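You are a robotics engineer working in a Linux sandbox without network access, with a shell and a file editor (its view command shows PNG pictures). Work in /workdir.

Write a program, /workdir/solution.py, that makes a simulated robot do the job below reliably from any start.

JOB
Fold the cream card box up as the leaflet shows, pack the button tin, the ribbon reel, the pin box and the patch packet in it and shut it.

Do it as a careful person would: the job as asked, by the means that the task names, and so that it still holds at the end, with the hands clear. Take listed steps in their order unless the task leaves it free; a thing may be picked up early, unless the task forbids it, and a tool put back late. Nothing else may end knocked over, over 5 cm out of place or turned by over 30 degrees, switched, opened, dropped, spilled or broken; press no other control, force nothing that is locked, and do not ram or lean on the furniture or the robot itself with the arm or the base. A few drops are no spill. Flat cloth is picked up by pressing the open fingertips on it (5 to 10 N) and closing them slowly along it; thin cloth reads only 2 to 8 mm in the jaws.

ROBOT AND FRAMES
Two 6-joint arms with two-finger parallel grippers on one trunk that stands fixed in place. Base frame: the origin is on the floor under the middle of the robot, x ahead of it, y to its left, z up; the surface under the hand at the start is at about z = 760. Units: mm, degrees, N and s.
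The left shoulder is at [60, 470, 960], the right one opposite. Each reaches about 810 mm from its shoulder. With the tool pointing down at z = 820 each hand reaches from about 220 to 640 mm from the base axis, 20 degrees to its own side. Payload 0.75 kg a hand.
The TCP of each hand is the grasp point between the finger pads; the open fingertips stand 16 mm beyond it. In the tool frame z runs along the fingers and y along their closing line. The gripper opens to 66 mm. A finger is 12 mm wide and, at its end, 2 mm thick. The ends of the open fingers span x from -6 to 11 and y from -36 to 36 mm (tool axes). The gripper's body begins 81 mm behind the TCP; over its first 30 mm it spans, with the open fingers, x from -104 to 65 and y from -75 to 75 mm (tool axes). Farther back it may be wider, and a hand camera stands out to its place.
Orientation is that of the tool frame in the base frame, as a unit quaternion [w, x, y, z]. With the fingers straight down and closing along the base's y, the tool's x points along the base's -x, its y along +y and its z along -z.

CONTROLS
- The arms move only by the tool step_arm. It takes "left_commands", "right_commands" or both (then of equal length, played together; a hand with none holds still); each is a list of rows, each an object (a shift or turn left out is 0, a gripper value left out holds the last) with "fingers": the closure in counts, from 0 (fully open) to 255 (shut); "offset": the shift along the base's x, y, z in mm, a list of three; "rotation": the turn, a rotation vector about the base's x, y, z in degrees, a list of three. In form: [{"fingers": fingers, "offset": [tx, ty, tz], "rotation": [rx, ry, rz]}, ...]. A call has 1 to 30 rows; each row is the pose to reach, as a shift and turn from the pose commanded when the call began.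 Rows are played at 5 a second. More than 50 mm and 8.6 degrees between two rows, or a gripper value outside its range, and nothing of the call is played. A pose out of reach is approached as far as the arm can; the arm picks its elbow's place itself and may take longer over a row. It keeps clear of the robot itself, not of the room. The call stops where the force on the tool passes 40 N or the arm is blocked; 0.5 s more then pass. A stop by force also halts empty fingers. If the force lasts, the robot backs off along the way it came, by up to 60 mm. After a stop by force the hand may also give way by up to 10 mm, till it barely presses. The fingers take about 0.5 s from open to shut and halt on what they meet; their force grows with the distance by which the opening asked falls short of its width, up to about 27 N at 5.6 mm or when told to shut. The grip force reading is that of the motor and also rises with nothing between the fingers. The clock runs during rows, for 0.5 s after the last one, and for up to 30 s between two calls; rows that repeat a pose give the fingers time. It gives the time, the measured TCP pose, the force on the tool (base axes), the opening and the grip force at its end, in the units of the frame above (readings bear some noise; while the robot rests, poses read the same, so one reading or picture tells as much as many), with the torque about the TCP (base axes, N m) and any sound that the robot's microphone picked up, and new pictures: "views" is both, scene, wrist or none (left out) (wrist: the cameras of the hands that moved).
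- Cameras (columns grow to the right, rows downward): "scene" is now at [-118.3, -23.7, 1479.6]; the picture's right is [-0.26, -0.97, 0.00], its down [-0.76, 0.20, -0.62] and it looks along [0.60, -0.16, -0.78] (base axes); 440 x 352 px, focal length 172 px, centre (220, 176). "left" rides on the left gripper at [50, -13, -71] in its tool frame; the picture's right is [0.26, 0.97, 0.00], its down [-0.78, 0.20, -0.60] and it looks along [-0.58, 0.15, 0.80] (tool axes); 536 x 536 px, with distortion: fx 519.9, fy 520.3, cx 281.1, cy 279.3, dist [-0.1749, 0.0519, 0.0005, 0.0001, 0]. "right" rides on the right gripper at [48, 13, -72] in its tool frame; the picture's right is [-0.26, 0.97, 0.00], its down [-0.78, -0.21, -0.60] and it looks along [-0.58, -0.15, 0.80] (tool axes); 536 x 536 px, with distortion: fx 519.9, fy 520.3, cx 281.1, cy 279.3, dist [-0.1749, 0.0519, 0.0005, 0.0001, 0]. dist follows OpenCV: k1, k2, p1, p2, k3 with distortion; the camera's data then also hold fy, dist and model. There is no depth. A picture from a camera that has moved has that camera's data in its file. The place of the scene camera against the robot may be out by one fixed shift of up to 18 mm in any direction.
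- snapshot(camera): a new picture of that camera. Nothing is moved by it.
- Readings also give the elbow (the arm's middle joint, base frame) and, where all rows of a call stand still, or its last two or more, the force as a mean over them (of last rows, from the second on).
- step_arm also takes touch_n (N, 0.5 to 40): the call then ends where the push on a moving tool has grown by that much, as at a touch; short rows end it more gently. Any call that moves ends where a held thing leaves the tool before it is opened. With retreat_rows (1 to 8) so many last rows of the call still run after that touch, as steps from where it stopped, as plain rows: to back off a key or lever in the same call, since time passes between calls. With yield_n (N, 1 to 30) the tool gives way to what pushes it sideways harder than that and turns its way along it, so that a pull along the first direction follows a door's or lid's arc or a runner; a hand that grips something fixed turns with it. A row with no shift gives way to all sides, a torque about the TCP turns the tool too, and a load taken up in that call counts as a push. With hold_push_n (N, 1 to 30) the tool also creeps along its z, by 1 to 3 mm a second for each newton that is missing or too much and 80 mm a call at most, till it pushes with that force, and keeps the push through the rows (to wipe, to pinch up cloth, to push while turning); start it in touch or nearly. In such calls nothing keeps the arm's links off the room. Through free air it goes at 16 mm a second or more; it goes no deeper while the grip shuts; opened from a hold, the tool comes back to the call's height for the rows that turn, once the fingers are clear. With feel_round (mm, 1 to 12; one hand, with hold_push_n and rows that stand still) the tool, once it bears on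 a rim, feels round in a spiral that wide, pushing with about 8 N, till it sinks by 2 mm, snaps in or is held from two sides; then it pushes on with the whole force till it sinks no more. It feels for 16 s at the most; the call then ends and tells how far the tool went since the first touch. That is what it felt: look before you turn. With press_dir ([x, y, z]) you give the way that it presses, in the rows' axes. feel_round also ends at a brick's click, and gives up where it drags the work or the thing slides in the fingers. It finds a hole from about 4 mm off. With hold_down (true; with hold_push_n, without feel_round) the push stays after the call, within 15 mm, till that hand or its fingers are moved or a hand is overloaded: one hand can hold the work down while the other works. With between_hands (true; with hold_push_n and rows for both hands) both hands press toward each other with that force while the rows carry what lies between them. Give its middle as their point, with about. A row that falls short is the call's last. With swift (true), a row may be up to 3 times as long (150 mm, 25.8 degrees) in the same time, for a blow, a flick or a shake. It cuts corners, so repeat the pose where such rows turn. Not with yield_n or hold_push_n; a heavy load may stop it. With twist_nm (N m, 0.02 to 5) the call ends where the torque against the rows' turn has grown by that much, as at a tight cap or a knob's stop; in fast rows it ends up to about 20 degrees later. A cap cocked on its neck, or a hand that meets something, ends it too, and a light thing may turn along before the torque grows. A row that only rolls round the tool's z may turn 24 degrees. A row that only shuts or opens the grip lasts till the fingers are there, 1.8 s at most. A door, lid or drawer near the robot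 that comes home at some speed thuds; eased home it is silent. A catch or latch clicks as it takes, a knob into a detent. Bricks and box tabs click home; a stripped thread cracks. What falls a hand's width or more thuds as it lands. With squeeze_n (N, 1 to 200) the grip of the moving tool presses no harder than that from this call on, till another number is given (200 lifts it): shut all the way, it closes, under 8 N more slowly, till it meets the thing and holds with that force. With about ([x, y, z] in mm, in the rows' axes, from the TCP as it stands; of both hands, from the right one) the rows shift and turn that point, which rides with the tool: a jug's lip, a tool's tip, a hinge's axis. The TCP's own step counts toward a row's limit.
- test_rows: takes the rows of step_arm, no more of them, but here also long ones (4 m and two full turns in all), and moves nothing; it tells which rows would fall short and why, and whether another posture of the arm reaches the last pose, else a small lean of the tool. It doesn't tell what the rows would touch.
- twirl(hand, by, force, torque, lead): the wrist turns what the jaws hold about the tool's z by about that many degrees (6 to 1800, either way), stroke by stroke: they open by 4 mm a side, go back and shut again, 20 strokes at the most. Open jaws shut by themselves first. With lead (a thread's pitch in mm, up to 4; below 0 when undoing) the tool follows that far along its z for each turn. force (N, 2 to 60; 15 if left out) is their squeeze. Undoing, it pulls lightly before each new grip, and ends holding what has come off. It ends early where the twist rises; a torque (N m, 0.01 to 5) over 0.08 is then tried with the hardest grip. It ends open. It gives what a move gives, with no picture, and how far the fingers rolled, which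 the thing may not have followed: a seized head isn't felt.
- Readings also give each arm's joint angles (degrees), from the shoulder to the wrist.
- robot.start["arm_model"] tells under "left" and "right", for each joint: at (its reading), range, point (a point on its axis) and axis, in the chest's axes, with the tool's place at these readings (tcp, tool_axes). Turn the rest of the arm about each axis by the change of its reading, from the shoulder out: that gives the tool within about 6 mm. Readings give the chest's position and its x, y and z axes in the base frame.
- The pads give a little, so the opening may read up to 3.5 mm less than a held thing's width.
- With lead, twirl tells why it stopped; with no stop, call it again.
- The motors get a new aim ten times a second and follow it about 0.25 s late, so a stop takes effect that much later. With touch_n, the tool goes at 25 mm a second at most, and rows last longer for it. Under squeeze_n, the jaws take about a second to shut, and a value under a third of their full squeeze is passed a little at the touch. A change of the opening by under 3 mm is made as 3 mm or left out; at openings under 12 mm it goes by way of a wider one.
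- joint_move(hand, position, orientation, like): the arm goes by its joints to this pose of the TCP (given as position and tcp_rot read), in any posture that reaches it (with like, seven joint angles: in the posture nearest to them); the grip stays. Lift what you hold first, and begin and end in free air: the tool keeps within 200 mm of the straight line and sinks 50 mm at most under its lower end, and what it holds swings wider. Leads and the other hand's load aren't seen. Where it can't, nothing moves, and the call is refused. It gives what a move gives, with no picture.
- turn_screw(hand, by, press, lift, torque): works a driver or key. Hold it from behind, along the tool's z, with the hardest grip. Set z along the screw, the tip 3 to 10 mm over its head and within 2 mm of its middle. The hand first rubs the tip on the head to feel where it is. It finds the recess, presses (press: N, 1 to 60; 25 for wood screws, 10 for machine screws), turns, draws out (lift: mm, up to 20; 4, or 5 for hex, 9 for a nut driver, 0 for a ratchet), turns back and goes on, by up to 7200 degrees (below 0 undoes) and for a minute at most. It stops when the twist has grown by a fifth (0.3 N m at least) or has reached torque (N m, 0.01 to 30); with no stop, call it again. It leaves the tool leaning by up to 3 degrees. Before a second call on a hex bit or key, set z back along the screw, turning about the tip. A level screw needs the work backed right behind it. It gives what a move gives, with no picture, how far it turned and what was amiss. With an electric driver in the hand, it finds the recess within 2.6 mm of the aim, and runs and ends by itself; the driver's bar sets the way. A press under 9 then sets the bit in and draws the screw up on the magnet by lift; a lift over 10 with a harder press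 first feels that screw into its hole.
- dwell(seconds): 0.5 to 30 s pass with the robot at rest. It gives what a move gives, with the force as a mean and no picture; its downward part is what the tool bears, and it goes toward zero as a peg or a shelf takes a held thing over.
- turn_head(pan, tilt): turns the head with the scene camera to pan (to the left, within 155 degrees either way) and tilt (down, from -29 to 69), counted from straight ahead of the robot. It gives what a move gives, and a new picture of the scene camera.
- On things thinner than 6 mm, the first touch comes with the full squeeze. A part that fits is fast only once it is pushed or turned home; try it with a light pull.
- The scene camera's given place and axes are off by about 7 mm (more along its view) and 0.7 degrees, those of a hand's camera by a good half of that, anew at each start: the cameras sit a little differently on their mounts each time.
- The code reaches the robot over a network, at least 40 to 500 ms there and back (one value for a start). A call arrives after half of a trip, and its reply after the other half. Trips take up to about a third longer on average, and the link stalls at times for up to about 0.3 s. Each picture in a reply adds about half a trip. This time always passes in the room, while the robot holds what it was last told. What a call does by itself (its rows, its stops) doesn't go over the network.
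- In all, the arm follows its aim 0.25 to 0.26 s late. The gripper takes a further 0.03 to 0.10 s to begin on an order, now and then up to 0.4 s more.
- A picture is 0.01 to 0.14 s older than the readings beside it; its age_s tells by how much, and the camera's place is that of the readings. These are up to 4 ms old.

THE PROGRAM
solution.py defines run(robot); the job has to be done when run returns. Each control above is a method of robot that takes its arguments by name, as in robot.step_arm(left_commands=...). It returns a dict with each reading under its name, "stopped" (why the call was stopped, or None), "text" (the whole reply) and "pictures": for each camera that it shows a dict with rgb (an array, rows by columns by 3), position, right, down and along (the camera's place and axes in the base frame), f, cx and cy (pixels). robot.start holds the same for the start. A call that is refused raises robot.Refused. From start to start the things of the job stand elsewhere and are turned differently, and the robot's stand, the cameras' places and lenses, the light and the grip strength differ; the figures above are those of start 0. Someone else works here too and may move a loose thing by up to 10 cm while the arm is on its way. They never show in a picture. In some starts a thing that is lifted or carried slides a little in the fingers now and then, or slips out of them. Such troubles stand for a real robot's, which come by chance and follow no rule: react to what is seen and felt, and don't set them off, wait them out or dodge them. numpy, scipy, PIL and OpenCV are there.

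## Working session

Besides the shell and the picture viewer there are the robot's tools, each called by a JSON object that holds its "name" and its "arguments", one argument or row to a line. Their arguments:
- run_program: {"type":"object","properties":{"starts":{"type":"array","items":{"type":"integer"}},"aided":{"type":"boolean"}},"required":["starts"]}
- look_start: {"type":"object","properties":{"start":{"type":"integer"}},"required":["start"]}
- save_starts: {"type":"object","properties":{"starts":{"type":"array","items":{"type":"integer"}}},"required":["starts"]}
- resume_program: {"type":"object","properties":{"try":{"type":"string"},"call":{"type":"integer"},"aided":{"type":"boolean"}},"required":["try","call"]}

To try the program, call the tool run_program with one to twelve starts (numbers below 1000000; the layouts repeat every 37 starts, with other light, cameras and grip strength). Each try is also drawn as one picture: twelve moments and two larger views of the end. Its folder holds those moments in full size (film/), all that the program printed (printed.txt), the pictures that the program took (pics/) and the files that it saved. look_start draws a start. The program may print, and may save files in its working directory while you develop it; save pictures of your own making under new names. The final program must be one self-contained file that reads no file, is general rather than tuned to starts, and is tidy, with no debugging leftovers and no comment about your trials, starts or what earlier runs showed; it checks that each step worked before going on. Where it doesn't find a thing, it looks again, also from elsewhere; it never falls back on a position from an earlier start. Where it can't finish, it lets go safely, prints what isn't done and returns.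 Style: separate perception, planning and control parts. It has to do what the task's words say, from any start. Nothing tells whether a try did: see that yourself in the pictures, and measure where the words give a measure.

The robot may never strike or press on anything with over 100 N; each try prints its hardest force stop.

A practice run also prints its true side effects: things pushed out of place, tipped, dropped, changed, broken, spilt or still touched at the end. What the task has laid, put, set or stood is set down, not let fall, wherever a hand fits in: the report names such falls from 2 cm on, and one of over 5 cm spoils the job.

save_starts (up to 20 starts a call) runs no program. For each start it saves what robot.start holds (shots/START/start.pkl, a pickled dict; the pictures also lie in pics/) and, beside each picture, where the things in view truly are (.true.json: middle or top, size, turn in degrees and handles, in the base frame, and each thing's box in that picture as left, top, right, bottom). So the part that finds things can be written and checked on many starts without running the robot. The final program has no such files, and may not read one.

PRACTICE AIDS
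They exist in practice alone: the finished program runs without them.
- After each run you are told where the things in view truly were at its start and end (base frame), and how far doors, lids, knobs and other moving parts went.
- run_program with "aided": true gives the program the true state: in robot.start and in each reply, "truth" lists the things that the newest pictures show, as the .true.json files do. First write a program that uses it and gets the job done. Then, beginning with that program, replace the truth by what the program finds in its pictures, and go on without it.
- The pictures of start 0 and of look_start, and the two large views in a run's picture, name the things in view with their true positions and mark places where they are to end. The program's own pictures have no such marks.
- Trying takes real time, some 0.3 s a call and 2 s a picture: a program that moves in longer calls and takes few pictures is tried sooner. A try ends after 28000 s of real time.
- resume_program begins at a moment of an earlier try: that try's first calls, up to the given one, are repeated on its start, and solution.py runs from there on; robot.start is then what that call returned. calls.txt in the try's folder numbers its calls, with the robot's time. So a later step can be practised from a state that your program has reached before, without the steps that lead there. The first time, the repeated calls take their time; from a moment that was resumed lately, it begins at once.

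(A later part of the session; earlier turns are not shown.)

```bash
cd /workdir; cat src/e_job.py
```

```text
# ======================================================================================
# The job
# ======================================================================================

class Job:
    """The steps of the job.  Each looks, plans, acts, and looks again to see that it worked."""

    def __init__(self, robot):
        self.link = Link(robot)
        self.room = Room()
        self.right, self.left = Hand(self.link, 'right', self.room), Hand(self.link, 'left', self.room)
        self.box = self.tray = self.things = None
        self.scene_fix = np.eye(4)  # what the scene camera's given pose is out by
        self.station_x = self.station = None  # where the box is worked on

    def steps(self):
        return [('find the box and the tray', self.find_work),
                ('fold the sides up', self.fold_sides),
                ('fold the ears in', self.fold_ears),
                ('crease the inner wall', self.crease_hem),
                ('crease the front wall', self.crease_front),
                ('tuck the front wall in', self.tuck_front),
                ('crease the flap and the wings', self.crease_lid),
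                ('raise the back wall and the lid', self.raise_lid),
                ('pack the things', self.pack),
                ('shut the box', self.shut)]

    # ---- looking

    def scene(self):
        view = View(self.link.picture('scene'))
        view.pose = self.scene_fix @ view.pose
        return view

    def survey(self, hand, x=0.0, y=0.0, panels=(), or_else=()):
        """Updates the box from the hand's camera, which looks at the place (x, y) of it and must see the panels.

        or_else lists other states that the box may be in.
        """
        tried, doubtful = [], [name for name in panels if self.box.doubt.get(name, 0) > 5]
        aslant = ((0, -15), (0, 25), 15) if hand is self.left else ()  # the box is far for the left arm
        for distance in (310, 380, 330, 420, 350, 400):
            options = viewpoints(hand.arm, self.room, self.box.point(x, y, 10), [distance], *aslant)
            options = [(T, q) for T, q in options if all(abs(q - old).max() > 35 for old in tried)] or options
            if not options:
                continue
            T, q = min(options, key=lambda option: np.linalg.norm(option[1] - hand.q)
                       + view_cost(self.box, option[0] @ hand.arm.mount(), doubtful))
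            tried.append(q)
            hand.travel(T, None if hand.gap == 0 and hand.opening() > 15 else OPEN, hold=1)
            view = hand.look()
            fit = max((find_box(view, box) for box in (self.box, *or_else)), key=Fit.merit)
            if fit.sound():
                unseen = [name for name in doubtful if not fit.shows(name)]
                self.box = fit.result()
                self.box.doubt.update(dict.fromkeys(unseen, 12.0))
                if not unseen:
                    return
        raise Unfinished('the box is not seen as it should be')

    def calibrate(self, hand, targets, box_known):
        """Learns how the hand truly lies from pictures of the blank."""
        views = []
        for count in (10, 7):
            for T in calibration_tour(hand.arm, self.room, self.box, targets, hand.q, count):
                hand.travel(T, OPEN, hold=2)
                views.append(hand.look())
            self.box, agreeing = calibrate_arm(hand.arm, views, self.box, box_known)
            if agreeing >= 7:
                hand.arm.calibrated = True
                return
        raise Unfinished('the %s hand\'s camera does not make out the blank' % hand.side)

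    def park(self, hand):
        side = 1 if hand.side == 'left' else -1
        T = pose(rot('z', -30 * side) @ DOWN, (340, 330 * side if side > 0 else -520, 1040))
        if apart(hand.aim(), T)[0] > 5:
            hand.travel(T, OPEN)

    def alone(self, hand):
        """The hand, once the other one is out of its way."""
        self.park(self.left if hand is self.right else self.right)
        return hand

    # ---- steps

    def find_work(self):
        view = View(self.link.reply['pictures']['scene'])
        blank, tray = find_blank(view), find_tray(view)
        if blank.agreement()[0] < 0.6 or tray is None:
            self.park(self.left)
            self.link.call('turn_head', pan=-15, tilt=52)
            view = self.scene()
            blank, tray = find_blank(view), find_tray(view)
        if blank.agreement()[0] < 0.5 or tray is None:
            raise Unfinished('they are not in sight')
        self.box = blank.box()
        self.room.leaflet_x = max(self.room.leaflet_x, self.box.pose[0, 3] + 155)
        self.park(self.left)
        self.calibrate(self.right, ((0, 60), (0, -40), (0, -170)), box_known=False)
        self.scene_fix = self.box.pose @ inv(blank.box().pose)
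        view.pose = self.scene_fix @ view.pose
        self.tray, places = find_tray(view) or tray
        self.things = {name: Thing(name, (*places[name], place_of(self.tray)[2])) for name in THINGS}

        # The table reaches at least as near as what lies on it, and the box's floor has to stay on the table.
        nearest = min(self.tray_corners()[:, 0].min(), self.box.point(-147, 146, 0)[0], self.box.point(-147, -146, 0)[0])
        self.station_x = float(np.clip(nearest + 110, 388, 410))

    def tray_corners(self):
        return apply(self.tray, [(x, y, 0) for x in (-95, 95) for y in (-95, 95)])

    def shift_box(self, x, y, yaw, within=8.0, look_at=(0, 0)):
        """Brings the box to a place, by a way that keeps off the leaflet and the tray."""
        for _ in range(4):
            here = place_of(self.box.pose)
            if np.hypot(*(here[:2] - (x, y))) < within and abs(here[2] - yaw) < within / 3:
                return
            corner = (min(x, here[0]), min(y, here[1]), yaw)
            side, path = plan_shift(self.right.arm, self.box, [corner, (x, y, yaw)])
            if drag(self.right, path):
                self.box.pose = on_table(x, y, yaw)
                self.box.expect(side, max(84.0, self.box.angles[side]), 4.0)
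            self.survey(self.right, *look_at)
        raise Unfinished('the box does not go where it is drawn')

    def crease(self, name, goal, enough, look_at, strokes=8):
        """Bends a crease toward the goal, stroke by stroke, until it stays at enough, or near it and gives no more."""
        self.survey(self.right, *look_at)
        start = -np.inf
        for _ in range(strokes):
            angle = self.box.angles[name]
            if angle >= enough or enough - 6 < angle < start + 2:
                return
            if self.station is not None:
                self.shift_box(*self.station, within=16, look_at=look_at)
            start = max(0.0, self.box.angles[name])
            crease = plan_crease(self.right.arm, self.box, name)
            reached = bend(self.right, crease, start, goal, crease.depth(start))
            self.box.expect(name, max(start, rest_angle(reached)), 15.0)
            for far in beyond(name)[1:]:
                if 'ear' in far and reached > 125:  # the flat wall beside it may have pressed it back
                    self.box.expect(far, -18 if reached > 155 else self.box.angles[far], 12.0)
            self.survey(self.right, *look_at, panels=[name])
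        if self.box.angles[name] < enough - 8:
            raise Unfinished('the %s springs back' % name.rstrip('+-'))

    def fold_sides(self):
        self.crease('side-', 162, 76, (-50, 20))
        self.station = (self.station_x, min(-245.0, self.tray_corners()[:, 1].min() - 230), 0.0)
        self.shift_box(*self.station, look_at=(0, 60))
        self.park(self.right)
        self.calibrate(self.left, ((0, 90), (0, 170)), box_known=True)
        self.park(self.left)
        self.crease('side+', 162, 76, (50, 20))

    def fold_ears(self):
        for sx, sy in ((1, -1), (1, 1), (-1, 1), (-1, -1)):
            name, side = signed('front ear' if sy > 0 else 'back ear', sx), signed('side', sx)
            for _ in range(3):
                self.shift_box(*self.station, within=20)
                sweep_ear(self.right, plan_ear(self.right.arm, self.box, sx, sy))
                self.box.expect(name, 72, 14.0)
                self.box.expect(side, min(self.box.angles[side], 74), 6.0)
                self.survey(self.right, 40 * sx, 50 * sy, panels=[name])
                if self.box.angles[name] > 62:
                    break
            else:
                raise Unfinished('an ear springs back')

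    def crease_hem(self):
        self.crease('inner', 165, 82, (0, 110))

    def crease_front(self):
        self.room.height = 125.0
        self.crease('front', 84, 32, (0, 80), strokes=4)

    def tuck_front(self):
        self.station = (self.station_x, min(-238.0, self.tray_corners()[:, 1].min() - 105), 0.0)
        for _ in range(3):
            if self.box.angles['front'] < 30:
                self.crease_front()
            self.shift_box(*self.station, look_at=(0, 60))
            for sx in (1, -1):
                if self.box.angles[signed('side', sx)] < 80:  # a pinch stands it up again
                    drag(self.right, plan_shift(self.right.arm, self.box, [place_of(self.box.pose)], [sx])[1])
                    self.box.expect(signed('side', sx), 84, 6.0)
                    self.survey(self.right, 0, 60)
            inward, tuck = -self.box.pose[:3, 1], plan_tuck(self.box)
            lift, lay = plan_wall(self.left.arm, self.box, [T for T, _ in tuck[::3]])
            anchor = tip_pose(self.box.facing(np.eye(3)), self.box.point(30, -30, CARD))
            self.right.travel(self.right.over(anchor), OPEN)
            self.right.stand(anchor, 20)
            raise_wall(self.left, lift, lay, inward)
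            self.right.rise()
            swing_down(self.right, tuck)
            clicked = press_top(self.left, plan_press(self.left.arm, self.box, tuck[-1][0], self.left.q),
                                self.right, inward)
            self.park(self.left)
            sprung = self.box.but({'side+': 82, 'side-': 82, 'front ear+': 80, 'front ear-': 80, 'inner': 80}, 6.0)
            sprung.expect('front', 40, 15.0)
            self.box = self.box.but(TUCKED) if clicked else sprung
            self.survey(self.right, 0, 40, or_else=[sprung] if clicked else [])
            if self.box.angles['front'] > 78:
                return
        raise Unfinished('its tabs do not stay in their slots')

    def crease_lid(self):
        self.room.height = 88.0
        self.crease('flap', 104, 45, (0, -270))
        self.crease('wing+', 176, 94, (40, -230))
        self.crease('wing-', 176, 94, (-40, -230))

    def pinch_back_ears(self):
        """Takes the back ears out of the back wall's way."""
        for sx in (1, -1):
            name = signed('back ear', sx)
            for _ in range(3):
                if self.box.angles[name] < 86:
                    pinch_corner(self.right, plan_corner(self.right.arm, self.box, sx))
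                    self.box.expect(name, 90, 7.0)
                    self.survey(self.right, 30 * sx, -110, panels=[name])

    def raise_lid(self):
        self.station = (self.station_x, min(-215.0, self.tray_corners()[:, 1].min() - 110), -4.0)
        for _ in range(3):
            self.shift_box(*self.station)
            self.survey(self.alone(self.left), -30, 30)
            if grip_card(self.left, plan_anchor(self.left.arm, self.box, 35)[-1], 90):
                self.left.press(17)
                self.room.fence_y = self.box.pose[1, 3] - 20
                self.survey(self.right, 0, -130)
                self.pinch_back_ears()
                path = plan_raise(self.right.arm, self.box)
                if grip_card(self.right, path[0]):
                    self.right.follow(path[1:-2], 10, hold=8)
                    self.right.follow(path[-2:], 10)
                    self.box.expect('back', 22, 10.0)
                    self.box.expect('lid', 4, 5.5)
                    self.box.expect('flap', self.box.angles['flap'], 5.0)
                let_go(self.right)
            let_go(self.left, 90)
            self.room.height, self.room.fence_y = 160.0, np.inf
            self.survey(self.alone(self.right), 0, -60, panels=['back'])
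            if self.box.closure() > 19:
                return
        raise Unfinished('the lid does not stay up')

    def note_things(self, view):
        """Updates the things that show in a picture, and gives their names."""
        seen = [thing for thing in (find_thing(view, name) for name in THINGS) if thing]
        self.things.update({thing.name: thing for thing in seen})
        return [thing.name for thing in seen]

    def likely_places(self, name):
        """Where to look for a thing: its last place, where the scene camera sees its colour, and round about."""
        last = self.things[name].place[:2]
        yield from (last, last)
        self.park(self.alone(self.right))
        yield from colour_peaks(self.scene(), name, (430, -80), 400)
        yield from [self.box.point(0, y, 0)[:2] for y in (0, 140, -140)] + [self.tray[:2, 3]]
        yield from [last + 110 * heading(angle) for angle in range(0, 360, 60)]

    def locate(self, name):
        tried = []
        for place in self.likely_places(name):
            hand = self.left if place[1] > 60 else self.right
            options = viewpoints(hand.arm, self.room, np.r_[place, SHELF], (280, 340), pitches=(20, 35))
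            options = [(T, q) for T, q in options if all(abs(q - old).max() > 50 for old in tried)] or options
            if options:
                T, q = min(options, key=lambda option: np.linalg.norm(option[1] - hand.q))
                tried = [q]
                self.alone(hand).travel(T, OPEN, hold=1)
                if name in self.note_things(hand.look()):
                    return
        raise Unfinished('the %s is nowhere to be seen' % name)

    def packed(self, name):
        x, y, _ = apply(inv(self.box.pose), self.things[name].outline()).T
        return abs(x).max() < 82 and y.min() > -84 and y.max() < 68

    def obstacles(self, name):
        """Points that the fingers must keep off while they handle a thing."""
        edge = np.linspace(-92, 92, 30)
        rim = [point for t in edge for s in (-92, 92) for point in ((t, s, 12), (s, t, 12))]
        others = [thing.outline() for other, thing in self.things.items() if other != name]
        return np.vstack([self.box.rim(), apply(self.tray, rim)] + others)

    def plan_move(self, name):
        """The hand, hold and place for a thing: into the box, or else to where the right hand reaches it."""
        thing, obstacles = self.things[name], self.obstacles(name)
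        others = [other for other in self.things.values() if other is not thing]
        plan = plan_packing(self.right.arm, self.box, thing, others, obstacles)
        if plan:
            return (self.right, *plan)
        for hand in (self.left, self.right):
            plan = plan_relay(hand.arm, self.right.arm, thing, obstacles, self.station_x - 70)
            if plan:
                return (hand, *plan)
        raise Unfinished('no hand gets hold of the %s' % name)

    def move_thing(self, name):
        hand, hold, laid = self.plan_move(name)
        planned = self.things[name]
        over = above(hold.on(planned), hold.LIFT)
        self.alone(hand).travel(next(T for T in (over @ shift(30, 0, 0), over) if hand.arm.ease(T) > 0), OPEN, hold=2)
        if name not in self.note_things(hand.look()):
            return
        thing = self.things[name]
        thing.place[2] = planned.place[2] + (0 if thing.round else wrap(thing.place[2] - planned.place[2], 180))
        if thing.size == planned.size and max(apart(thing.pose(), planned.pose())) < 14 and take(hand, hold, thing):
            self.things[name] = laid
            if not put(hand, hold, laid):
                self.things[name] = thing
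                put(hand, hold, thing)
                hand.follow([], gap=hold.narrow, hold=3)
        if hand.arm.ease(hand.over(hand.aim())) > 0:
            hand.follow([hand.over(hand.aim())], 18)

    def pack(self):
        for _ in range(16):
            loose = [name for name in THINGS if not self.packed(name)]
            if not loose:
                self.survey(self.alone(self.right))
                for name in set(THINGS) - set(self.note_things(self.right.look())):
                    self.locate(name)
                if all(self.packed(name) for name in THINGS):
                    return
                continue
            name = min(loose, key=lambda other: np.hypot(*(self.things[other].place[:2] - SHOULDER['right'][:2])))
            self.locate(name)
            if not self.packed(name):
                self.move_thing(name)
                if self.packed(name):
                    self.locate(name)
                    self.survey(self.alone(self.right))
        raise Unfinished('they do not all stay in the box')

    def swing_lid(self):
        """The left hand holds the box down while the right one brings the lid over, till the wings go in."""
        left, right = self.left, self.right
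        self.shift_box(*self.station, within=10)
        self.survey(self.alone(left), -30, 30)
        anchor = plan_anchor(left.arm, self.box, 53)[-1]
        left.travel(above(anchor, 45), 0.0)
        left.servo([above(anchor, 7)], 6, tries=2)
        left.follow([anchor], 2)
        left.press(15)
        self.room.fence_y = self.box.pose[1, 3] - 20
        self.survey(right, 0, -130)
        self.room.fence_y = np.inf
        (start, gap), back = behind(self.box, self.box.closure(), 12), -42 * self.box.pose[:3, 1]
        right.travel(shift(*back + (0, 0, 150)) @ start, gap)
        right.follow([shift(*back + (0, 0, 20)) @ start, start], 10)
        right.follow([behind(self.box, angle) for angle in np.linspace(self.box.closure() + 5, 130, 13)], 8)
        left.follow([above(anchor, 10)], 2)
        let_go(left, 90)

    def brace_lid(self):
        """The right hand holds the lid ajar and backs the back wall."""
        right = self.right
        if self.box.closure() < 105:
            self.swing_lid()
        else:
            start, gap = behind(self.box, min(self.box.closure(), 137), 12)
            right.travel(drawn_back(start, 60), gap)
        right.servo([behind(self.box, angle) for angle in (137, 144, 151, 158)], 6, tries=1)
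        right.follow([brace(self.box, 158, wide=True)], 5, squeeze_n=27)
        right.servo([brace(self.box, 158)], 2, within=0.8, limit=15)
        self.box = self.box.but({'back': 89.5})
        self.box.expect('lid', 67, 5.5)
        self.box.expect('flap', self.box.angles['flap'], 12.0)

    def lead_flap(self):
        """The left hand bends the flap and leads it in.

        The flap's spring is what keeps the box shut, so it is bent no farther than it takes to pass the front wall.
        """
        left, right, held = self.left, self.right, Box(self.box.pose)
        inward = -self.box.pose[:3, 1]
        self.survey(left, -20, 50)
        bending, entering = plan_flap(left.arm, self.box)
        left.travel(drawn_back(bending[0][0], 70), bending[0][1])
        left.servo(bending[:1], 8, within=1.5, tries=2)
        for step in bending[1:]:
            left.servo([step], within=1.5, limit=15, tries=2)
        for depth in range(0, 19, 3):
            path = [(shift(*depth * inward) @ T, gap) for T, gap in entering]
            left.servo(path[:1], within=1.5, limit=18, tries=2)
            right.servo([], limit=18, tries=2)
            left.follow(path[1:], 2, hold=1)
            if left.error()[2] < 12:  # else the flap has landed on the wall
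                right.follow([brace(held, 174)], 2)
                break
        let_go(left)
        right.relax()
        clear, gap = brace(held, 160, wide=True)
        right.follow([(clear, gap)], 3)
        self.room.height = 225.0
        right.follow([shift(*30 * inward + (0, 0, 35)) @ clear, shift(*110 * inward + (0, 0, 90)) @ clear], 10)
        right.rise()

    def survey_lid(self, panels=()):
        """Sees whether the lid has stayed down or sprung up."""
        sprung = self.box.but({'back': 55.0, 'lid': 55.0, 'flap': 60.0}, 12.0)
        self.box = self.box.but({'back': 88.0, 'flap': 90.0})
        self.box.expect('lid', 89, 5.5)
        self.survey(self.alone(self.right), 0, 30, panels, or_else=[sprung])

    def press_lid(self):
        T, gap = across(self.box, 0, (40, 54), (88, 54))
        self.room.height = 110.0
        self.right.travel(self.right.over(T), gap)
        self.right.servo([above(T, 8)], 8, tries=1)
        self.right.servo([T], 2, limit=10, tries=2)
        self.right.relax()
        self.right.rise()

    def shut(self):
        for _ in range(4):
            if self.box.closure() < 155:
                self.brace_lid()
                self.lead_flap()
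                self.survey_lid()
            if self.box.closure() >= 155:
                self.press_lid()
                self.survey_lid(['lid'])
                if self.box.closure() > 174:
                    return
        raise Unfinished('the lid does not stay down')

    def finish(self):
        """Lets go of whatever a hand holds or presses on, and takes both hands clear."""
        for move, hand in itertools.product((release, self.park), (self.right, self.left)):
            try:
                move(hand)
            except (Unfinished, self.link.robot.Refused) as reason:
                print('The %s hand stays where it is: %s.' % (hand.side, reason))


def run(robot):
    job = Job(robot)
    steps = job.steps()
    try:
        while steps:
            steps[0][1]()
            steps.pop(0)
    except (Unfinished, robot.Refused) as reason:
        print('Not done: %s (%s).' % ('; '.join(text for text, _ in steps), reason))
    finally:
        job.finish()
```

{"name": "run_program", "arguments": {
  "starts": [0,3,5,30,1,4,6,8,10,13,14,17],
  "aided": true
}}

```text
start 0: the program ran to its end; ended at 2051 s after 1074 calls; force stops 0; side effects: none; picture: runs/091_start0/film.png
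truly, at the start (base frame, mm): cream card box middle [397.0, -302.0, 761.0], turned 174.0 degrees; button tin middle [319.0, 50.0, 774.0], turned 90.0 degrees; cream card box inside top [397.0, -304.0, 763.0], turned 174.0 degrees; ribbon reel middle [405.0, 136.0, 774.0], turned 90.0 degrees; pin box middle [319.0, 136.0, 773.0], turned 90.0 degrees; patch packet middle [405.0, 50.0, 774.0], turned 90.0 degrees; wooden tray middle [362.0, 93.0, 766.0], turned 90.0 degrees; cream card box right side middle [275.0, -290.0, 761.0], turned to 0.0 degrees (shut 90.0, open 0.0); cream card box front wall middle [409.0, -186.0, 761.0], turned to -0.0 degrees (shut 90.0, open 0.0); cream card box right front ear middle [288.0, -173.0, 761.0], turned to -0.0 degrees (shut 90.0, open 0.0); cream card box wall top middle [412.0, -157.0, 761.0], turned to 0.0 degrees (shut 90.0, open 0.0); cream card box inner wall middle [415.0, -129.0, 761.0], turned to 0.0 degrees (shut 90.0, open 0.0); cream card box back wall middle [385.0, -419.0, 761.0], turned to -0.0 degrees (shut 90.0, open 0.0); cream card box left side middle [518.0, -315.0, 761.0], turned to -0.0 degrees (shut 90.0, open 0.0); cream card box right back ear middle [263.0, -406.0, 761.0], turned to 0.0 degrees (shut 90.0, open 0.0); cream card box left front ear middle [530.0, -198.0, 761.0], turned to -0.0 degrees (shut 90.0, open 0.0)
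truly, at the end (base frame, mm): cream card box middle [384.0, -134.0, 761.0], turned -177.0 degrees; button tin middle [350.0, -171.0, 773.0], turned 153.0 degrees; cream card box inside top [385.0, -135.0, 763.0], turned -177.0 degrees; ribbon reel middle [420.0, -101.0, 773.0], turned 65.0 degrees; pin box middle [352.0, -110.0, 772.0], turned 3.0 degrees; patch packet middle [421.0, -165.0, 773.0], turned -84.0 degrees; blue shorts middle [319.0, 391.0, 791.0], its own corners (two of the hem, then the upper outer ends) [[270.0, 407.0, 761.0], [312.0, 291.0, 761.0], [353.0, 340.0, 761.0], [350.0, 385.0, 761.0]], the middle of its top edge [412.0, 421.0, 765.0], 26% lying open; red t-shirt middle [536.0, 400.0, 792.0], its own corners (two of the hem, then the upper outer ends) [[457.0, 396.0, 761.0], [529.0, 404.0, 761.0], [585.0, 302.0, 761.0], [481.0, 477.0, 761.0]], the middle of its top edge [620.0, 378.0, 765.0], 20% lying open; cream card box lid middle [389.0, -227.0, 884.0], turned to 55.7 degrees (shut 90.0, open 0.0); cream card box lid flap middle [387.0, -183.0, 980.0], turned to 30.4 degrees (shut 90.0, open 0.0); cream card box right lid wing middle [298.0, -211.0, 881.0], turned to 97.0 degrees (shut 90.0, open 0.0); wooden tray middle [362.0, 93.0, 766.0], turned 90.0 degrees; cream card box left lid wing middle [476.0, -203.0, 881.0], turned to 99.8 degrees (shut 90.0, open 0.0); cream card box back wall middle [389.0, -240.0, 782.0], turned to 53.4 degrees (shut 90.0, open 0.0); cream card box right back ear middle [321.0, -223.0, 786.0], turned to 93.2 degrees (shut 90.0, open 0.0); cream card box left back ear middle [456.0, -218.0, 786.0], turned to 92.1 degrees (shut 90.0, open 0.0)
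truly, parts that move: cream card box right side turns from 90 (shut) to 0 (open) degrees: 0 at the start, 0 to 148.7 on the way, 91.5 at the end; cream card box front wall turns from 90 (shut) to 0 (open) degrees: -0 at the start, -0.1 to 90.5 on the way, 89.5 at the end; cream card box right front ear turns from 90 (shut) to 0 (open) degrees: -0 at the start, -33.9 to 148.9 on the way, 89.6 at the end; cream card box wall top turns from 90 (shut) to 0 (open) degrees: 0 at the start, 0 to 81.8 on the way, 80 at the end; cream card box inner wall turns from 90 (shut) to 0 (open) degrees: 0 at the start, 0 to 149.2 on the way, 99 at the end; cream card box back wall turns from 90 (shut) to 0 (open) degrees: -0 at the start, -2.1 to 90.6 on the way, 53.4 at the end; cream card box left side turns from 90 (shut) to 0 (open) degrees: -0 at the start, -0 to 148.1 on the way, 91.5 at the end; cream card box right back ear turns from 90 (shut) to 0 (open) degrees: 0 at the start, -33.9 to 165.7 on the way, 93.2 at the end
FAIL the box is not seen as it should be

start 3: the program ran to its end; ended at 2168 s after 1086 calls; force stops 1, the hardest at 40 N; side effects: none; picture: runs/091_start3/film.png
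truly, at the start (base frame, mm): cream card box middle [382.0, -309.0, 761.0], turned -178.0 degrees; button tin middle [350.0, 54.0, 774.0], turned 126.0 degrees; cream card box inside top [382.0, -310.0, 763.0], turned -178.0 degrees; ribbon reel middle [370.0, 174.0, 774.0], turned 126.0 degrees; pin box middle [300.0, 124.0, 773.0], turned 126.0 degrees; patch packet middle [420.0, 104.0, 774.0], turned 126.0 degrees; cream card box front wall middle [377.0, -191.0, 761.0], turned to -0.0 degrees (shut 90.0, open 0.0); cream card box wall top middle [375.0, -163.0, 761.0], turned to -0.0 degrees (shut 90.0, open 0.0); cream card box inner wall middle [374.0, -134.0, 761.0], turned to 0.0 degrees (shut 90.0, open 0.0); cream card box right front ear middle [255.0, -196.0, 761.0], turned to 0.0 degrees (shut 90.0, open 0.0); cream card box left front ear middle [499.0, -186.0, 761.0], turned to -0.0 degrees (shut 90.0, open 0.0); cream card box right side middle [260.0, -314.0, 761.0], turned to 0.0 degrees (shut 90.0, open 0.0); wooden tray middle [360.0, 114.0, 766.0], turned 126.0 degrees; cream card box left side middle [504.0, -303.0, 761.0], turned to -0.0 degrees (shut 90.0, open 0.0); cream card box back wall middle [387.0, -426.0, 761.0], turned to -0.0 degrees (shut 90.0, open 0.0); cream card box right back ear middle [265.0, -430.0, 761.0], turned to 0.0 degrees (shut 90.0, open 0.0)
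truly, at the end (base frame, mm): cream card box middle [393.0, -198.0, 761.0], turned 176.0 degrees; pin box middle [357.0, -164.0, 772.0], turned -4.0 degrees; blue shorts middle [319.0, 391.0, 791.0], its own corners (two of the hem, then the upper outer ends) [[270.0, 407.0, 761.0], [312.0, 291.0, 761.0], [353.0, 340.0, 761.0], [350.0, 385.0, 761.0]], the middle of its top edge [412.0, 421.0, 765.0], 26% lying open; red t-shirt middle [536.0, 400.0, 792.0], its own corners (two of the hem, then the upper outer ends) [[457.0, 396.0, 761.0], [529.0, 404.0, 761.0], [585.0, 302.0, 761.0], [481.0, 477.0, 761.0]], the middle of its top edge [620.0, 378.0, 765.0], 20% lying open; cream card box back wall middle [386.0, -291.0, 787.0], turned to 87.5 degrees (shut 90.0, open 0.0); cream card box right back ear middle [319.0, -281.0, 787.0], turned to 89.5 degrees (shut 90.0, open 0.0); wooden tray middle [360.0, 114.0, 766.0], turned 126.0 degrees; cream card box lid middle [393.0, -205.0, 813.0], turned to 92.1 degrees (shut 90.0, open 0.0); cream card box right lid wing middle [304.0, -195.0, 793.0], turned to 97.6 degrees (shut 90.0, open 0.0); cream card box right side middle [297.0, -191.0, 787.0], turned to 90.3 degrees (shut 90.0, open 0.0); wrist strap middle [526.0, -780.0, 762.0]; cream card box left side middle [489.0, -205.0, 787.0], turned to 90.8 degrees (shut 90.0, open 0.0)
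truly, parts that move: cream card box front wall turns from 90 (shut) to 0 (open) degrees: -0 at the start, -0.7 to 90.6 on the way, 89.5 at the end; cream card box wall top turns from 90 (shut) to 0 (open) degrees: -0 at the start, -0 to 85.2 on the way, 83.7 at the end; cream card box inner wall turns from 90 (shut) to 0 (open) degrees: 0 at the start, 0 to 142.1 on the way, 95.4 at the end; cream card box right front ear turns from 90 (shut) to 0 (open) degrees: 0 at the start, -27.6 to 150.2 on the way, 89.6 at the end; cream card box left front ear turns from 90 (shut) to 0 (open) degrees: -0 at the start, -26.5 to 143.1 on the way, 89.6 at the end; cream card box right side turns from 90 (shut) to 0 (open) degrees: 0 at the start, 0 to 148.2 on the way, 90.3 at the end; cream card box left side turns from 90 (shut) to 0 (open) degrees: -0 at the start, -0 to 146 on the way, 90.8 at the end; cream card box back wall turns from 90 (shut) to 0 (open) degrees: -0 at the start, -3.1 to 90.5 on the way, 87.5 at the end

start 5: the program ran to its end; ended at 2665 s after 1275 calls; force stops 2, the hardest at 42 N; side effects: kit tray was pushed out of place; picture: runs/091_start5/film.png
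truly, at the start (base frame, mm): cream card box middle [445.0, -250.0, 761.0], turned 180.0 degrees; button tin middle [423.0, 169.0, 774.0], turned -93.0 degrees; cream card box inside top [445.0, -252.0, 763.0], turned 180.0 degrees; ribbon reel middle [333.0, 87.0, 774.0], turned -93.0 degrees; pin box middle [419.0, 83.0, 773.0], turned -93.0 degrees; patch packet middle [337.0, 173.0, 774.0], turned -93.0 degrees; wooden tray middle [378.0, 128.0, 766.0], turned -93.0 degrees; cream card box right side middle [323.0, -250.0, 761.0], turned to 0.0 degrees (shut 90.0, open 0.0); cream card box right front ear middle [323.0, -133.0, 761.0], turned to -0.0 degrees (shut 90.0, open 0.0); cream card box front wall middle [445.0, -133.0, 761.0], turned to -0.0 degrees (shut 90.0, open 0.0); cream card box wall top middle [445.0, -104.0, 761.0], turned to 0.0 degrees (shut 90.0, open 0.0); cream card box inner wall middle [445.0, -76.0, 761.0], turned to 0.0 degrees (shut 90.0, open 0.0); cream card box right back ear middle [323.0, -367.0, 761.0], turned to 0.0 degrees (shut 90.0, open 0.0); cream card box back wall middle [445.0, -368.0, 761.0], turned to -0.0 degrees (shut 90.0, open 0.0); cream card box left side middle [567.0, -250.0, 761.0], turned to -0.0 degrees (shut 90.0, open 0.0); cream card box left front ear middle [567.0, -133.0, 761.0], turned to -0.0 degrees (shut 90.0, open 0.0)
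truly, at the end (base frame, mm): cream card box middle [429.0, -8.0, 761.0], turned 176.0 degrees; button tin middle [468.0, 21.0, 773.0], turned -35.0 degrees; cream card box inside top [429.0, -10.0, 763.0], turned 176.0 degrees; ribbon reel middle [395.0, -41.0, 773.0], turned 141.0 degrees; pin box middle [463.0, -32.0, 772.0], turned -79.0 degrees; patch packet middle [399.0, 19.0, 773.0], turned 177.0 degrees; blue shorts middle [369.0, 441.0, 791.0], its own corners (two of the hem, then the upper outer ends) [[320.0, 457.0, 761.0], [362.0, 341.0, 761.0], [403.0, 390.0, 761.0], [400.0, 435.0, 761.0]], the middle of its top edge [462.0, 471.0, 765.0], 26% lying open; wooden tray middle [387.0, 183.0, 766.0], turned -94.0 degrees; cream card box wall top middle [435.0, 80.0, 813.0], turned to 86.0 degrees (shut 90.0, open 0.0); cream card box front wall middle [435.0, 84.0, 787.0], turned to 89.5 degrees (shut 90.0, open 0.0); red t-shirt middle [586.0, 450.0, 792.0], its own corners (two of the hem, then the upper outer ends) [[507.0, 446.0, 761.0], [579.0, 454.0, 761.0], [635.0, 352.0, 761.0], [531.0, 527.0, 761.0]], the middle of its top edge [670.0, 428.0, 765.0], 20% lying open; cream card box inner wall middle [434.0, 76.0, 788.0], turned to 93.1 degrees (shut 90.0, open 0.0); cream card box lid flap middle [427.0, -32.0, 971.0], turned to 3.4 degrees (shut 90.0, open 0.0); wrist strap middle [576.0, -730.0, 762.0]; cream card box right side middle [333.0, -2.0, 787.0], turned to 91.5 degrees (shut 90.0, open 0.0); cream card box right lid wing middle [337.0, -62.0, 872.0], turned to 99.9 degrees (shut 90.0, open 0.0)
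truly, parts that move: cream card box right side turns from 90 (shut) to 0 (open) degrees: 0 at the start, 0 to 135.6 on the way, 91.5 at the end; cream card box right front ear turns from 90 (shut) to 0 (open) degrees: -0 at the start, -2.9 to 148.3 on the way, 89.6 at the end; cream card box front wall turns from 90 (shut) to 0 (open) degrees: -0 at the start, -0.5 to 91.6 on the way, 89.5 at the end; cream card box wall top turns from 90 (shut) to 0 (open) degrees: 0 at the start, 0 to 87.9 on the way, 86 at the end; cream card box inner wall turns from 90 (shut) to 0 (open) degrees: 0 at the start, 0 to 149.7 on the way, 93.1 at the end; cream card box right back ear turns from 90 (shut) to 0 (open) degrees: 0 at the start, -2.9 to 171.7 on the way, 102.1 at the end; cream card box back wall turns from 90 (shut) to 0 (open) degrees: -0 at the start, -1.7 to 90.6 on the way, 54.7 at the end; cream card box left side turns from 90 (shut) to 0 (open) degrees: -0 at the start, -0 to 141.2 on the way, 91.5 at the end
FAIL the lid does not stay down

start 30: the program ran to its end; ended at 1386 s after 735 calls; force stops 0; side effects: none; picture: runs/091_start30/film.png
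truly, at the start (base frame, mm): cream card box middle [459.0, -405.0, 761.0], turned 173.0 degrees; button tin middle [427.0, -22.0, 774.0], turned 103.0 degrees; cream card box inside top [459.0, -407.0, 763.0], turned 173.0 degrees; ribbon reel middle [492.0, 81.0, 774.0], turned 103.0 degrees; pin box middle [408.0, 62.0, 773.0], turned 103.0 degrees; patch packet middle [511.0, -2.0, 774.0], turned 103.0 degrees; wooden tray middle [459.0, 30.0, 766.0], turned 103.0 degrees; cream card box right front ear middle [352.0, -274.0, 761.0], turned to -0.0 degrees (shut 90.0, open 0.0); cream card box front wall middle [473.0, -288.0, 761.0], turned to -0.0 degrees (shut 90.0, open 0.0); cream card box right side middle [338.0, -390.0, 761.0], turned to 0.0 degrees (shut 90.0, open 0.0); cream card box wall top middle [476.0, -260.0, 761.0], turned to -0.0 degrees (shut 90.0, open 0.0); cream card box inner wall middle [480.0, -232.0, 761.0], turned to -0.0 degrees (shut 90.0, open 0.0); blue shorts middle [419.0, 291.0, 791.0], its own corners (two of the hem, then the upper outer ends) [[370.0, 307.0, 761.0], [412.0, 192.0, 761.0], [453.0, 240.0, 761.0], [450.0, 285.0, 761.0]], the middle of its top edge [512.0, 321.0, 765.0], 26% lying open; cream card box right back ear middle [324.0, -506.0, 761.0], turned to 0.0 degrees (shut 90.0, open 0.0); cream card box left front ear middle [594.0, -303.0, 761.0], turned to -0.0 degrees (shut 90.0, open 0.0); cream card box back wall middle [445.0, -521.0, 761.0], turned to -0.0 degrees (shut 90.0, open 0.0)
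truly, at the end (base frame, mm): cream card box middle [401.0, -239.0, 762.0], turned -177.0 degrees; button tin middle [427.0, -22.0, 774.0], turned 103.0 degrees; cream card box inside top [401.0, -241.0, 763.0], turned -177.0 degrees; ribbon reel middle [492.0, 81.0, 774.0], turned 103.0 degrees; pin box middle [408.0, 62.0, 773.0], turned 103.0 degrees; patch packet middle [511.0, -2.0, 774.0], turned 103.0 degrees; blue shorts middle [419.0, 291.0, 791.0], its own corners (two of the hem, then the upper outer ends) [[370.0, 307.0, 761.0], [412.0, 192.0, 761.0], [453.0, 240.0, 761.0], [450.0, 285.0, 761.0]], the middle of its top edge [512.0, 321.0, 765.0], 26% lying open; cream card box right lid wing middle [302.0, -478.0, 762.0], turned to 0.0 degrees (shut 90.0, open 0.0); cream card box lid middle [414.0, -468.0, 761.0], turned to 0.0 degrees (shut 90.0, open 0.0); cream card box lid flap middle [420.0, -576.0, 762.0], turned to 0.7 degrees (shut 90.0, open 0.0); cream card box right back ear middle [338.0, -337.0, 787.0], turned to 77.7 degrees (shut 90.0, open 0.0); cream card box back wall middle [407.0, -356.0, 762.0], turned to -0.0 degrees (shut 90.0, open 0.0); cream card box left lid wing middle [526.0, -465.0, 762.0], turned to 0.6 degrees (shut 90.0, open 0.0); cream card box left back ear middle [475.0, -329.0, 787.0], turned to 79.3 degrees (shut 90.0, open 0.0); cream card box right side middle [305.0, -245.0, 787.0], turned to 89.8 degrees (shut 90.0, open 0.0); red t-shirt middle [636.0, 301.0, 792.0], its own corners (two of the hem, then the upper outer ends) [[557.0, 296.0, 761.0], [629.0, 305.0, 761.0], [685.0, 202.0, 761.0], [581.0, 377.0, 761.0]], the middle of its top edge [720.0, 278.0, 765.0], 20% lying open
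truly, parts that move: cream card box right front ear turns from 90 (shut) to 0 (open) degrees: -0 at the start, -27.9 to 148 on the way, 89.6 at the end; cream card box front wall turns from 90 (shut) to 0 (open) degrees: -0 at the start, -0.1 to 90.6 on the way, 89.5 at the end; cream card box right side turns from 90 (shut) to 0 (open) degrees: 0 at the start, 0 to 148.7 on the way, 89.8 at the end; cream card box wall top turns from 90 (shut) to 0 (open) degrees: -0 at the start, -0.9 to 95 on the way, 93.6 at the end; cream card box inner wall turns from 90 (shut) to 0 (open) degrees: -0 at the start, -0 to 146.6 on the way, 85.6 at the end; cream card box right back ear turns from 90 (shut) to 0 (open) degrees: 0 at the start, -28 to 143.6 on the way, 77.7 at the end; cream card box left front ear turns from 90 (shut) to 0 (open) degrees: -0 at the start, -11.2 to 143.2 on the way, 89.6 at the end; cream card box back wall turns from 90 (shut) to 0 (open) degrees: -0 at the start, -1.8 to 0.1 on the way, -0 at the end
FAIL its tabs do not stay in their slots

start 1: the program ran to its end; ended at 2130 s after 1196 calls; force stops 1, the hardest at 40 N; side effects: none; picture: runs/091_start1/film.png
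truly, at the start (base frame, mm): cream card box middle [403.0, -307.0, 761.0], turned -177.0 degrees; button tin middle [297.0, 69.0, 774.0], turned 67.0 degrees; cream card box inside top [403.0, -309.0, 763.0], turned -177.0 degrees; ribbon reel middle [409.0, 115.0, 774.0], turned 67.0 degrees; pin box middle [330.0, 149.0, 773.0], turned 67.0 degrees; patch packet middle [376.0, 36.0, 774.0], turned 67.0 degrees; wooden tray middle [353.0, 92.0, 766.0], turned 67.0 degrees; cream card box inner wall middle [394.0, -133.0, 761.0], turned to 0.0 degrees (shut 90.0, open 0.0); cream card box wall top middle [395.0, -161.0, 761.0], turned to 0.0 degrees (shut 90.0, open 0.0); cream card box front wall middle [397.0, -190.0, 761.0], turned to -0.0 degrees (shut 90.0, open 0.0); cream card box right front ear middle [275.0, -197.0, 761.0], turned to -0.0 degrees (shut 90.0, open 0.0); cream card box right side middle [281.0, -314.0, 761.0], turned to 0.0 degrees (shut 90.0, open 0.0); cream card box left front ear middle [519.0, -183.0, 761.0], turned to -0.0 degrees (shut 90.0, open 0.0); handwritten list middle [644.0, 127.0, 760.0], its own corners [[517.0, 141.0, 760.0], [588.0, 12.0, 760.0], [772.0, 112.0, 760.0], [701.0, 242.0, 760.0]], 100% lying open; blue shorts middle [319.0, 391.0, 791.0], its own corners (two of the hem, then the upper outer ends) [[270.0, 407.0, 761.0], [312.0, 291.0, 761.0], [353.0, 340.0, 761.0], [350.0, 385.0, 761.0]], the middle of its top edge [412.0, 421.0, 765.0], 26% lying open; cream card box right back ear middle [288.0, -430.0, 761.0], turned to 0.0 degrees (shut 90.0, open 0.0)
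truly, at the end (base frame, mm): cream card box middle [402.0, -211.0, 761.0], turned 175.0 degrees; button tin middle [364.0, -249.0, 773.0], turned 104.0 degrees; cream card box inside top [402.0, -212.0, 763.0], turned 175.0 degrees; ribbon reel middle [438.0, -188.0, 773.0], turned -164.0 degrees; pin box middle [368.0, -178.0, 772.0], turned -4.0 degrees; blue shorts middle [319.0, 391.0, 791.0], its own corners (two of the hem, then the upper outer ends) [[270.0, 407.0, 761.0], [312.0, 291.0, 761.0], [353.0, 340.0, 761.0], [350.0, 385.0, 761.0]], the middle of its top edge [412.0, 421.0, 765.0], 26% lying open; red t-shirt middle [536.0, 400.0, 792.0], its own corners (two of the hem, then the upper outer ends) [[457.0, 396.0, 761.0], [529.0, 404.0, 761.0], [585.0, 302.0, 761.0], [481.0, 477.0, 761.0]], the middle of its top edge [620.0, 378.0, 765.0], 20% lying open; cream card box back wall middle [395.0, -303.0, 787.0], turned to 87.5 degrees (shut 90.0, open 0.0); cream card box right back ear middle [327.0, -293.0, 787.0], turned to 89.4 degrees (shut 90.0, open 0.0); wooden tray middle [353.0, 92.0, 766.0], turned 67.0 degrees; cream card box lid middle [402.0, -218.0, 813.0], turned to 92.3 degrees (shut 90.0, open 0.0); cream card box right lid wing middle [313.0, -207.0, 793.0], turned to 97.5 degrees (shut 90.0, open 0.0); cream card box right side middle [306.0, -203.0, 787.0], turned to 89.6 degrees (shut 90.0, open 0.0); cream card box left side middle [499.0, -218.0, 787.0], turned to 89.9 degrees (shut 90.0, open 0.0)
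truly, parts that move: cream card box inner wall turns from 90 (shut) to 0 (open) degrees: 0 at the start, 0 to 154.9 on the way, 98.8 at the end; cream card box wall top turns from 90 (shut) to 0 (open) degrees: 0 at the start, -0.2 to 82.1 on the way, 80.3 at the end; cream card box front wall turns from 90 (shut) to 0 (open) degrees: -0 at the start, -0.1 to 91 on the way, 89.5 at the end; cream card box right front ear turns from 90 (shut) to 0 (open) degrees: -0 at the start, -2.9 to 148.8 on the way, 89.6 at the end; cream card box right side turns from 90 (shut) to 0 (open) degrees: 0 at the start, 0 to 135.9 on the way, 89.6 at the end; cream card box left front ear turns from 90 (shut) to 0 (open) degrees: -0 at the start, -42.2 to 143.1 on the way, 89.6 at the end; cream card box right back ear turns from 90 (shut) to 0 (open) degrees: 0 at the start, -2.9 to 166.2 on the way, 89.4 at the end; cream card box left side turns from 90 (shut) to 0 (open) degrees: -0 at the start, -0 to 152 on the way, 89.9 at the end

start 4: the program ran to its end; ended at 1299 s after 752 calls; force stops 0; side effects: none; picture: runs/091_start4/film.png
truly, at the start (base frame, mm): cream card box middle [403.0, -257.0, 761.0], turned -171.0 degrees; button tin middle [338.0, 101.0, 774.0], turned 79.0 degrees; cream card box inside top [403.0, -259.0, 763.0], turned -171.0 degrees; ribbon reel middle [439.0, 169.0, 774.0], turned 79.0 degrees; pin box middle [355.0, 185.0, 773.0], turned 79.0 degrees; patch packet middle [423.0, 84.0, 774.0], turned 79.0 degrees; wooden tray middle [389.0, 135.0, 766.0], turned 79.0 degrees; cream card box right front ear middle [263.0, -161.0, 761.0], turned to 0.0 degrees (shut 90.0, open 0.0); cream card box front wall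 middle [384.0, -141.0, 761.0], turned to -0.0 degrees (shut 90.0, open 0.0); cream card box wall top middle [379.0, -113.0, 761.0], turned to 0.0 degrees (shut 90.0, open 0.0); cream card box inner wall middle [374.0, -85.0, 761.0], turned to 0.0 degrees (shut 90.0, open 0.0); cream card box right side middle [282.0, -277.0, 761.0], turned to 0.0 degrees (shut 90.0, open 0.0); cream card box left front ear middle [504.0, -121.0, 761.0], turned to -0.0 degrees (shut 90.0, open 0.0); cream card box left side middle [523.0, -237.0, 761.0], turned to 0.0 degrees (shut 90.0, open 0.0); cream card box right back ear middle [301.0, -392.0, 761.0], turned to 0.0 degrees (shut 90.0, open 0.0); blue shorts middle [369.0, 441.0, 791.0], its own corners (two of the hem, then the upper outer ends) [[320.0, 457.0, 761.0], [362.0, 341.0, 761.0], [403.0, 390.0, 761.0], [400.0, 435.0, 761.0]], the middle of its top edge [462.0, 471.0, 765.0], 26% lying open
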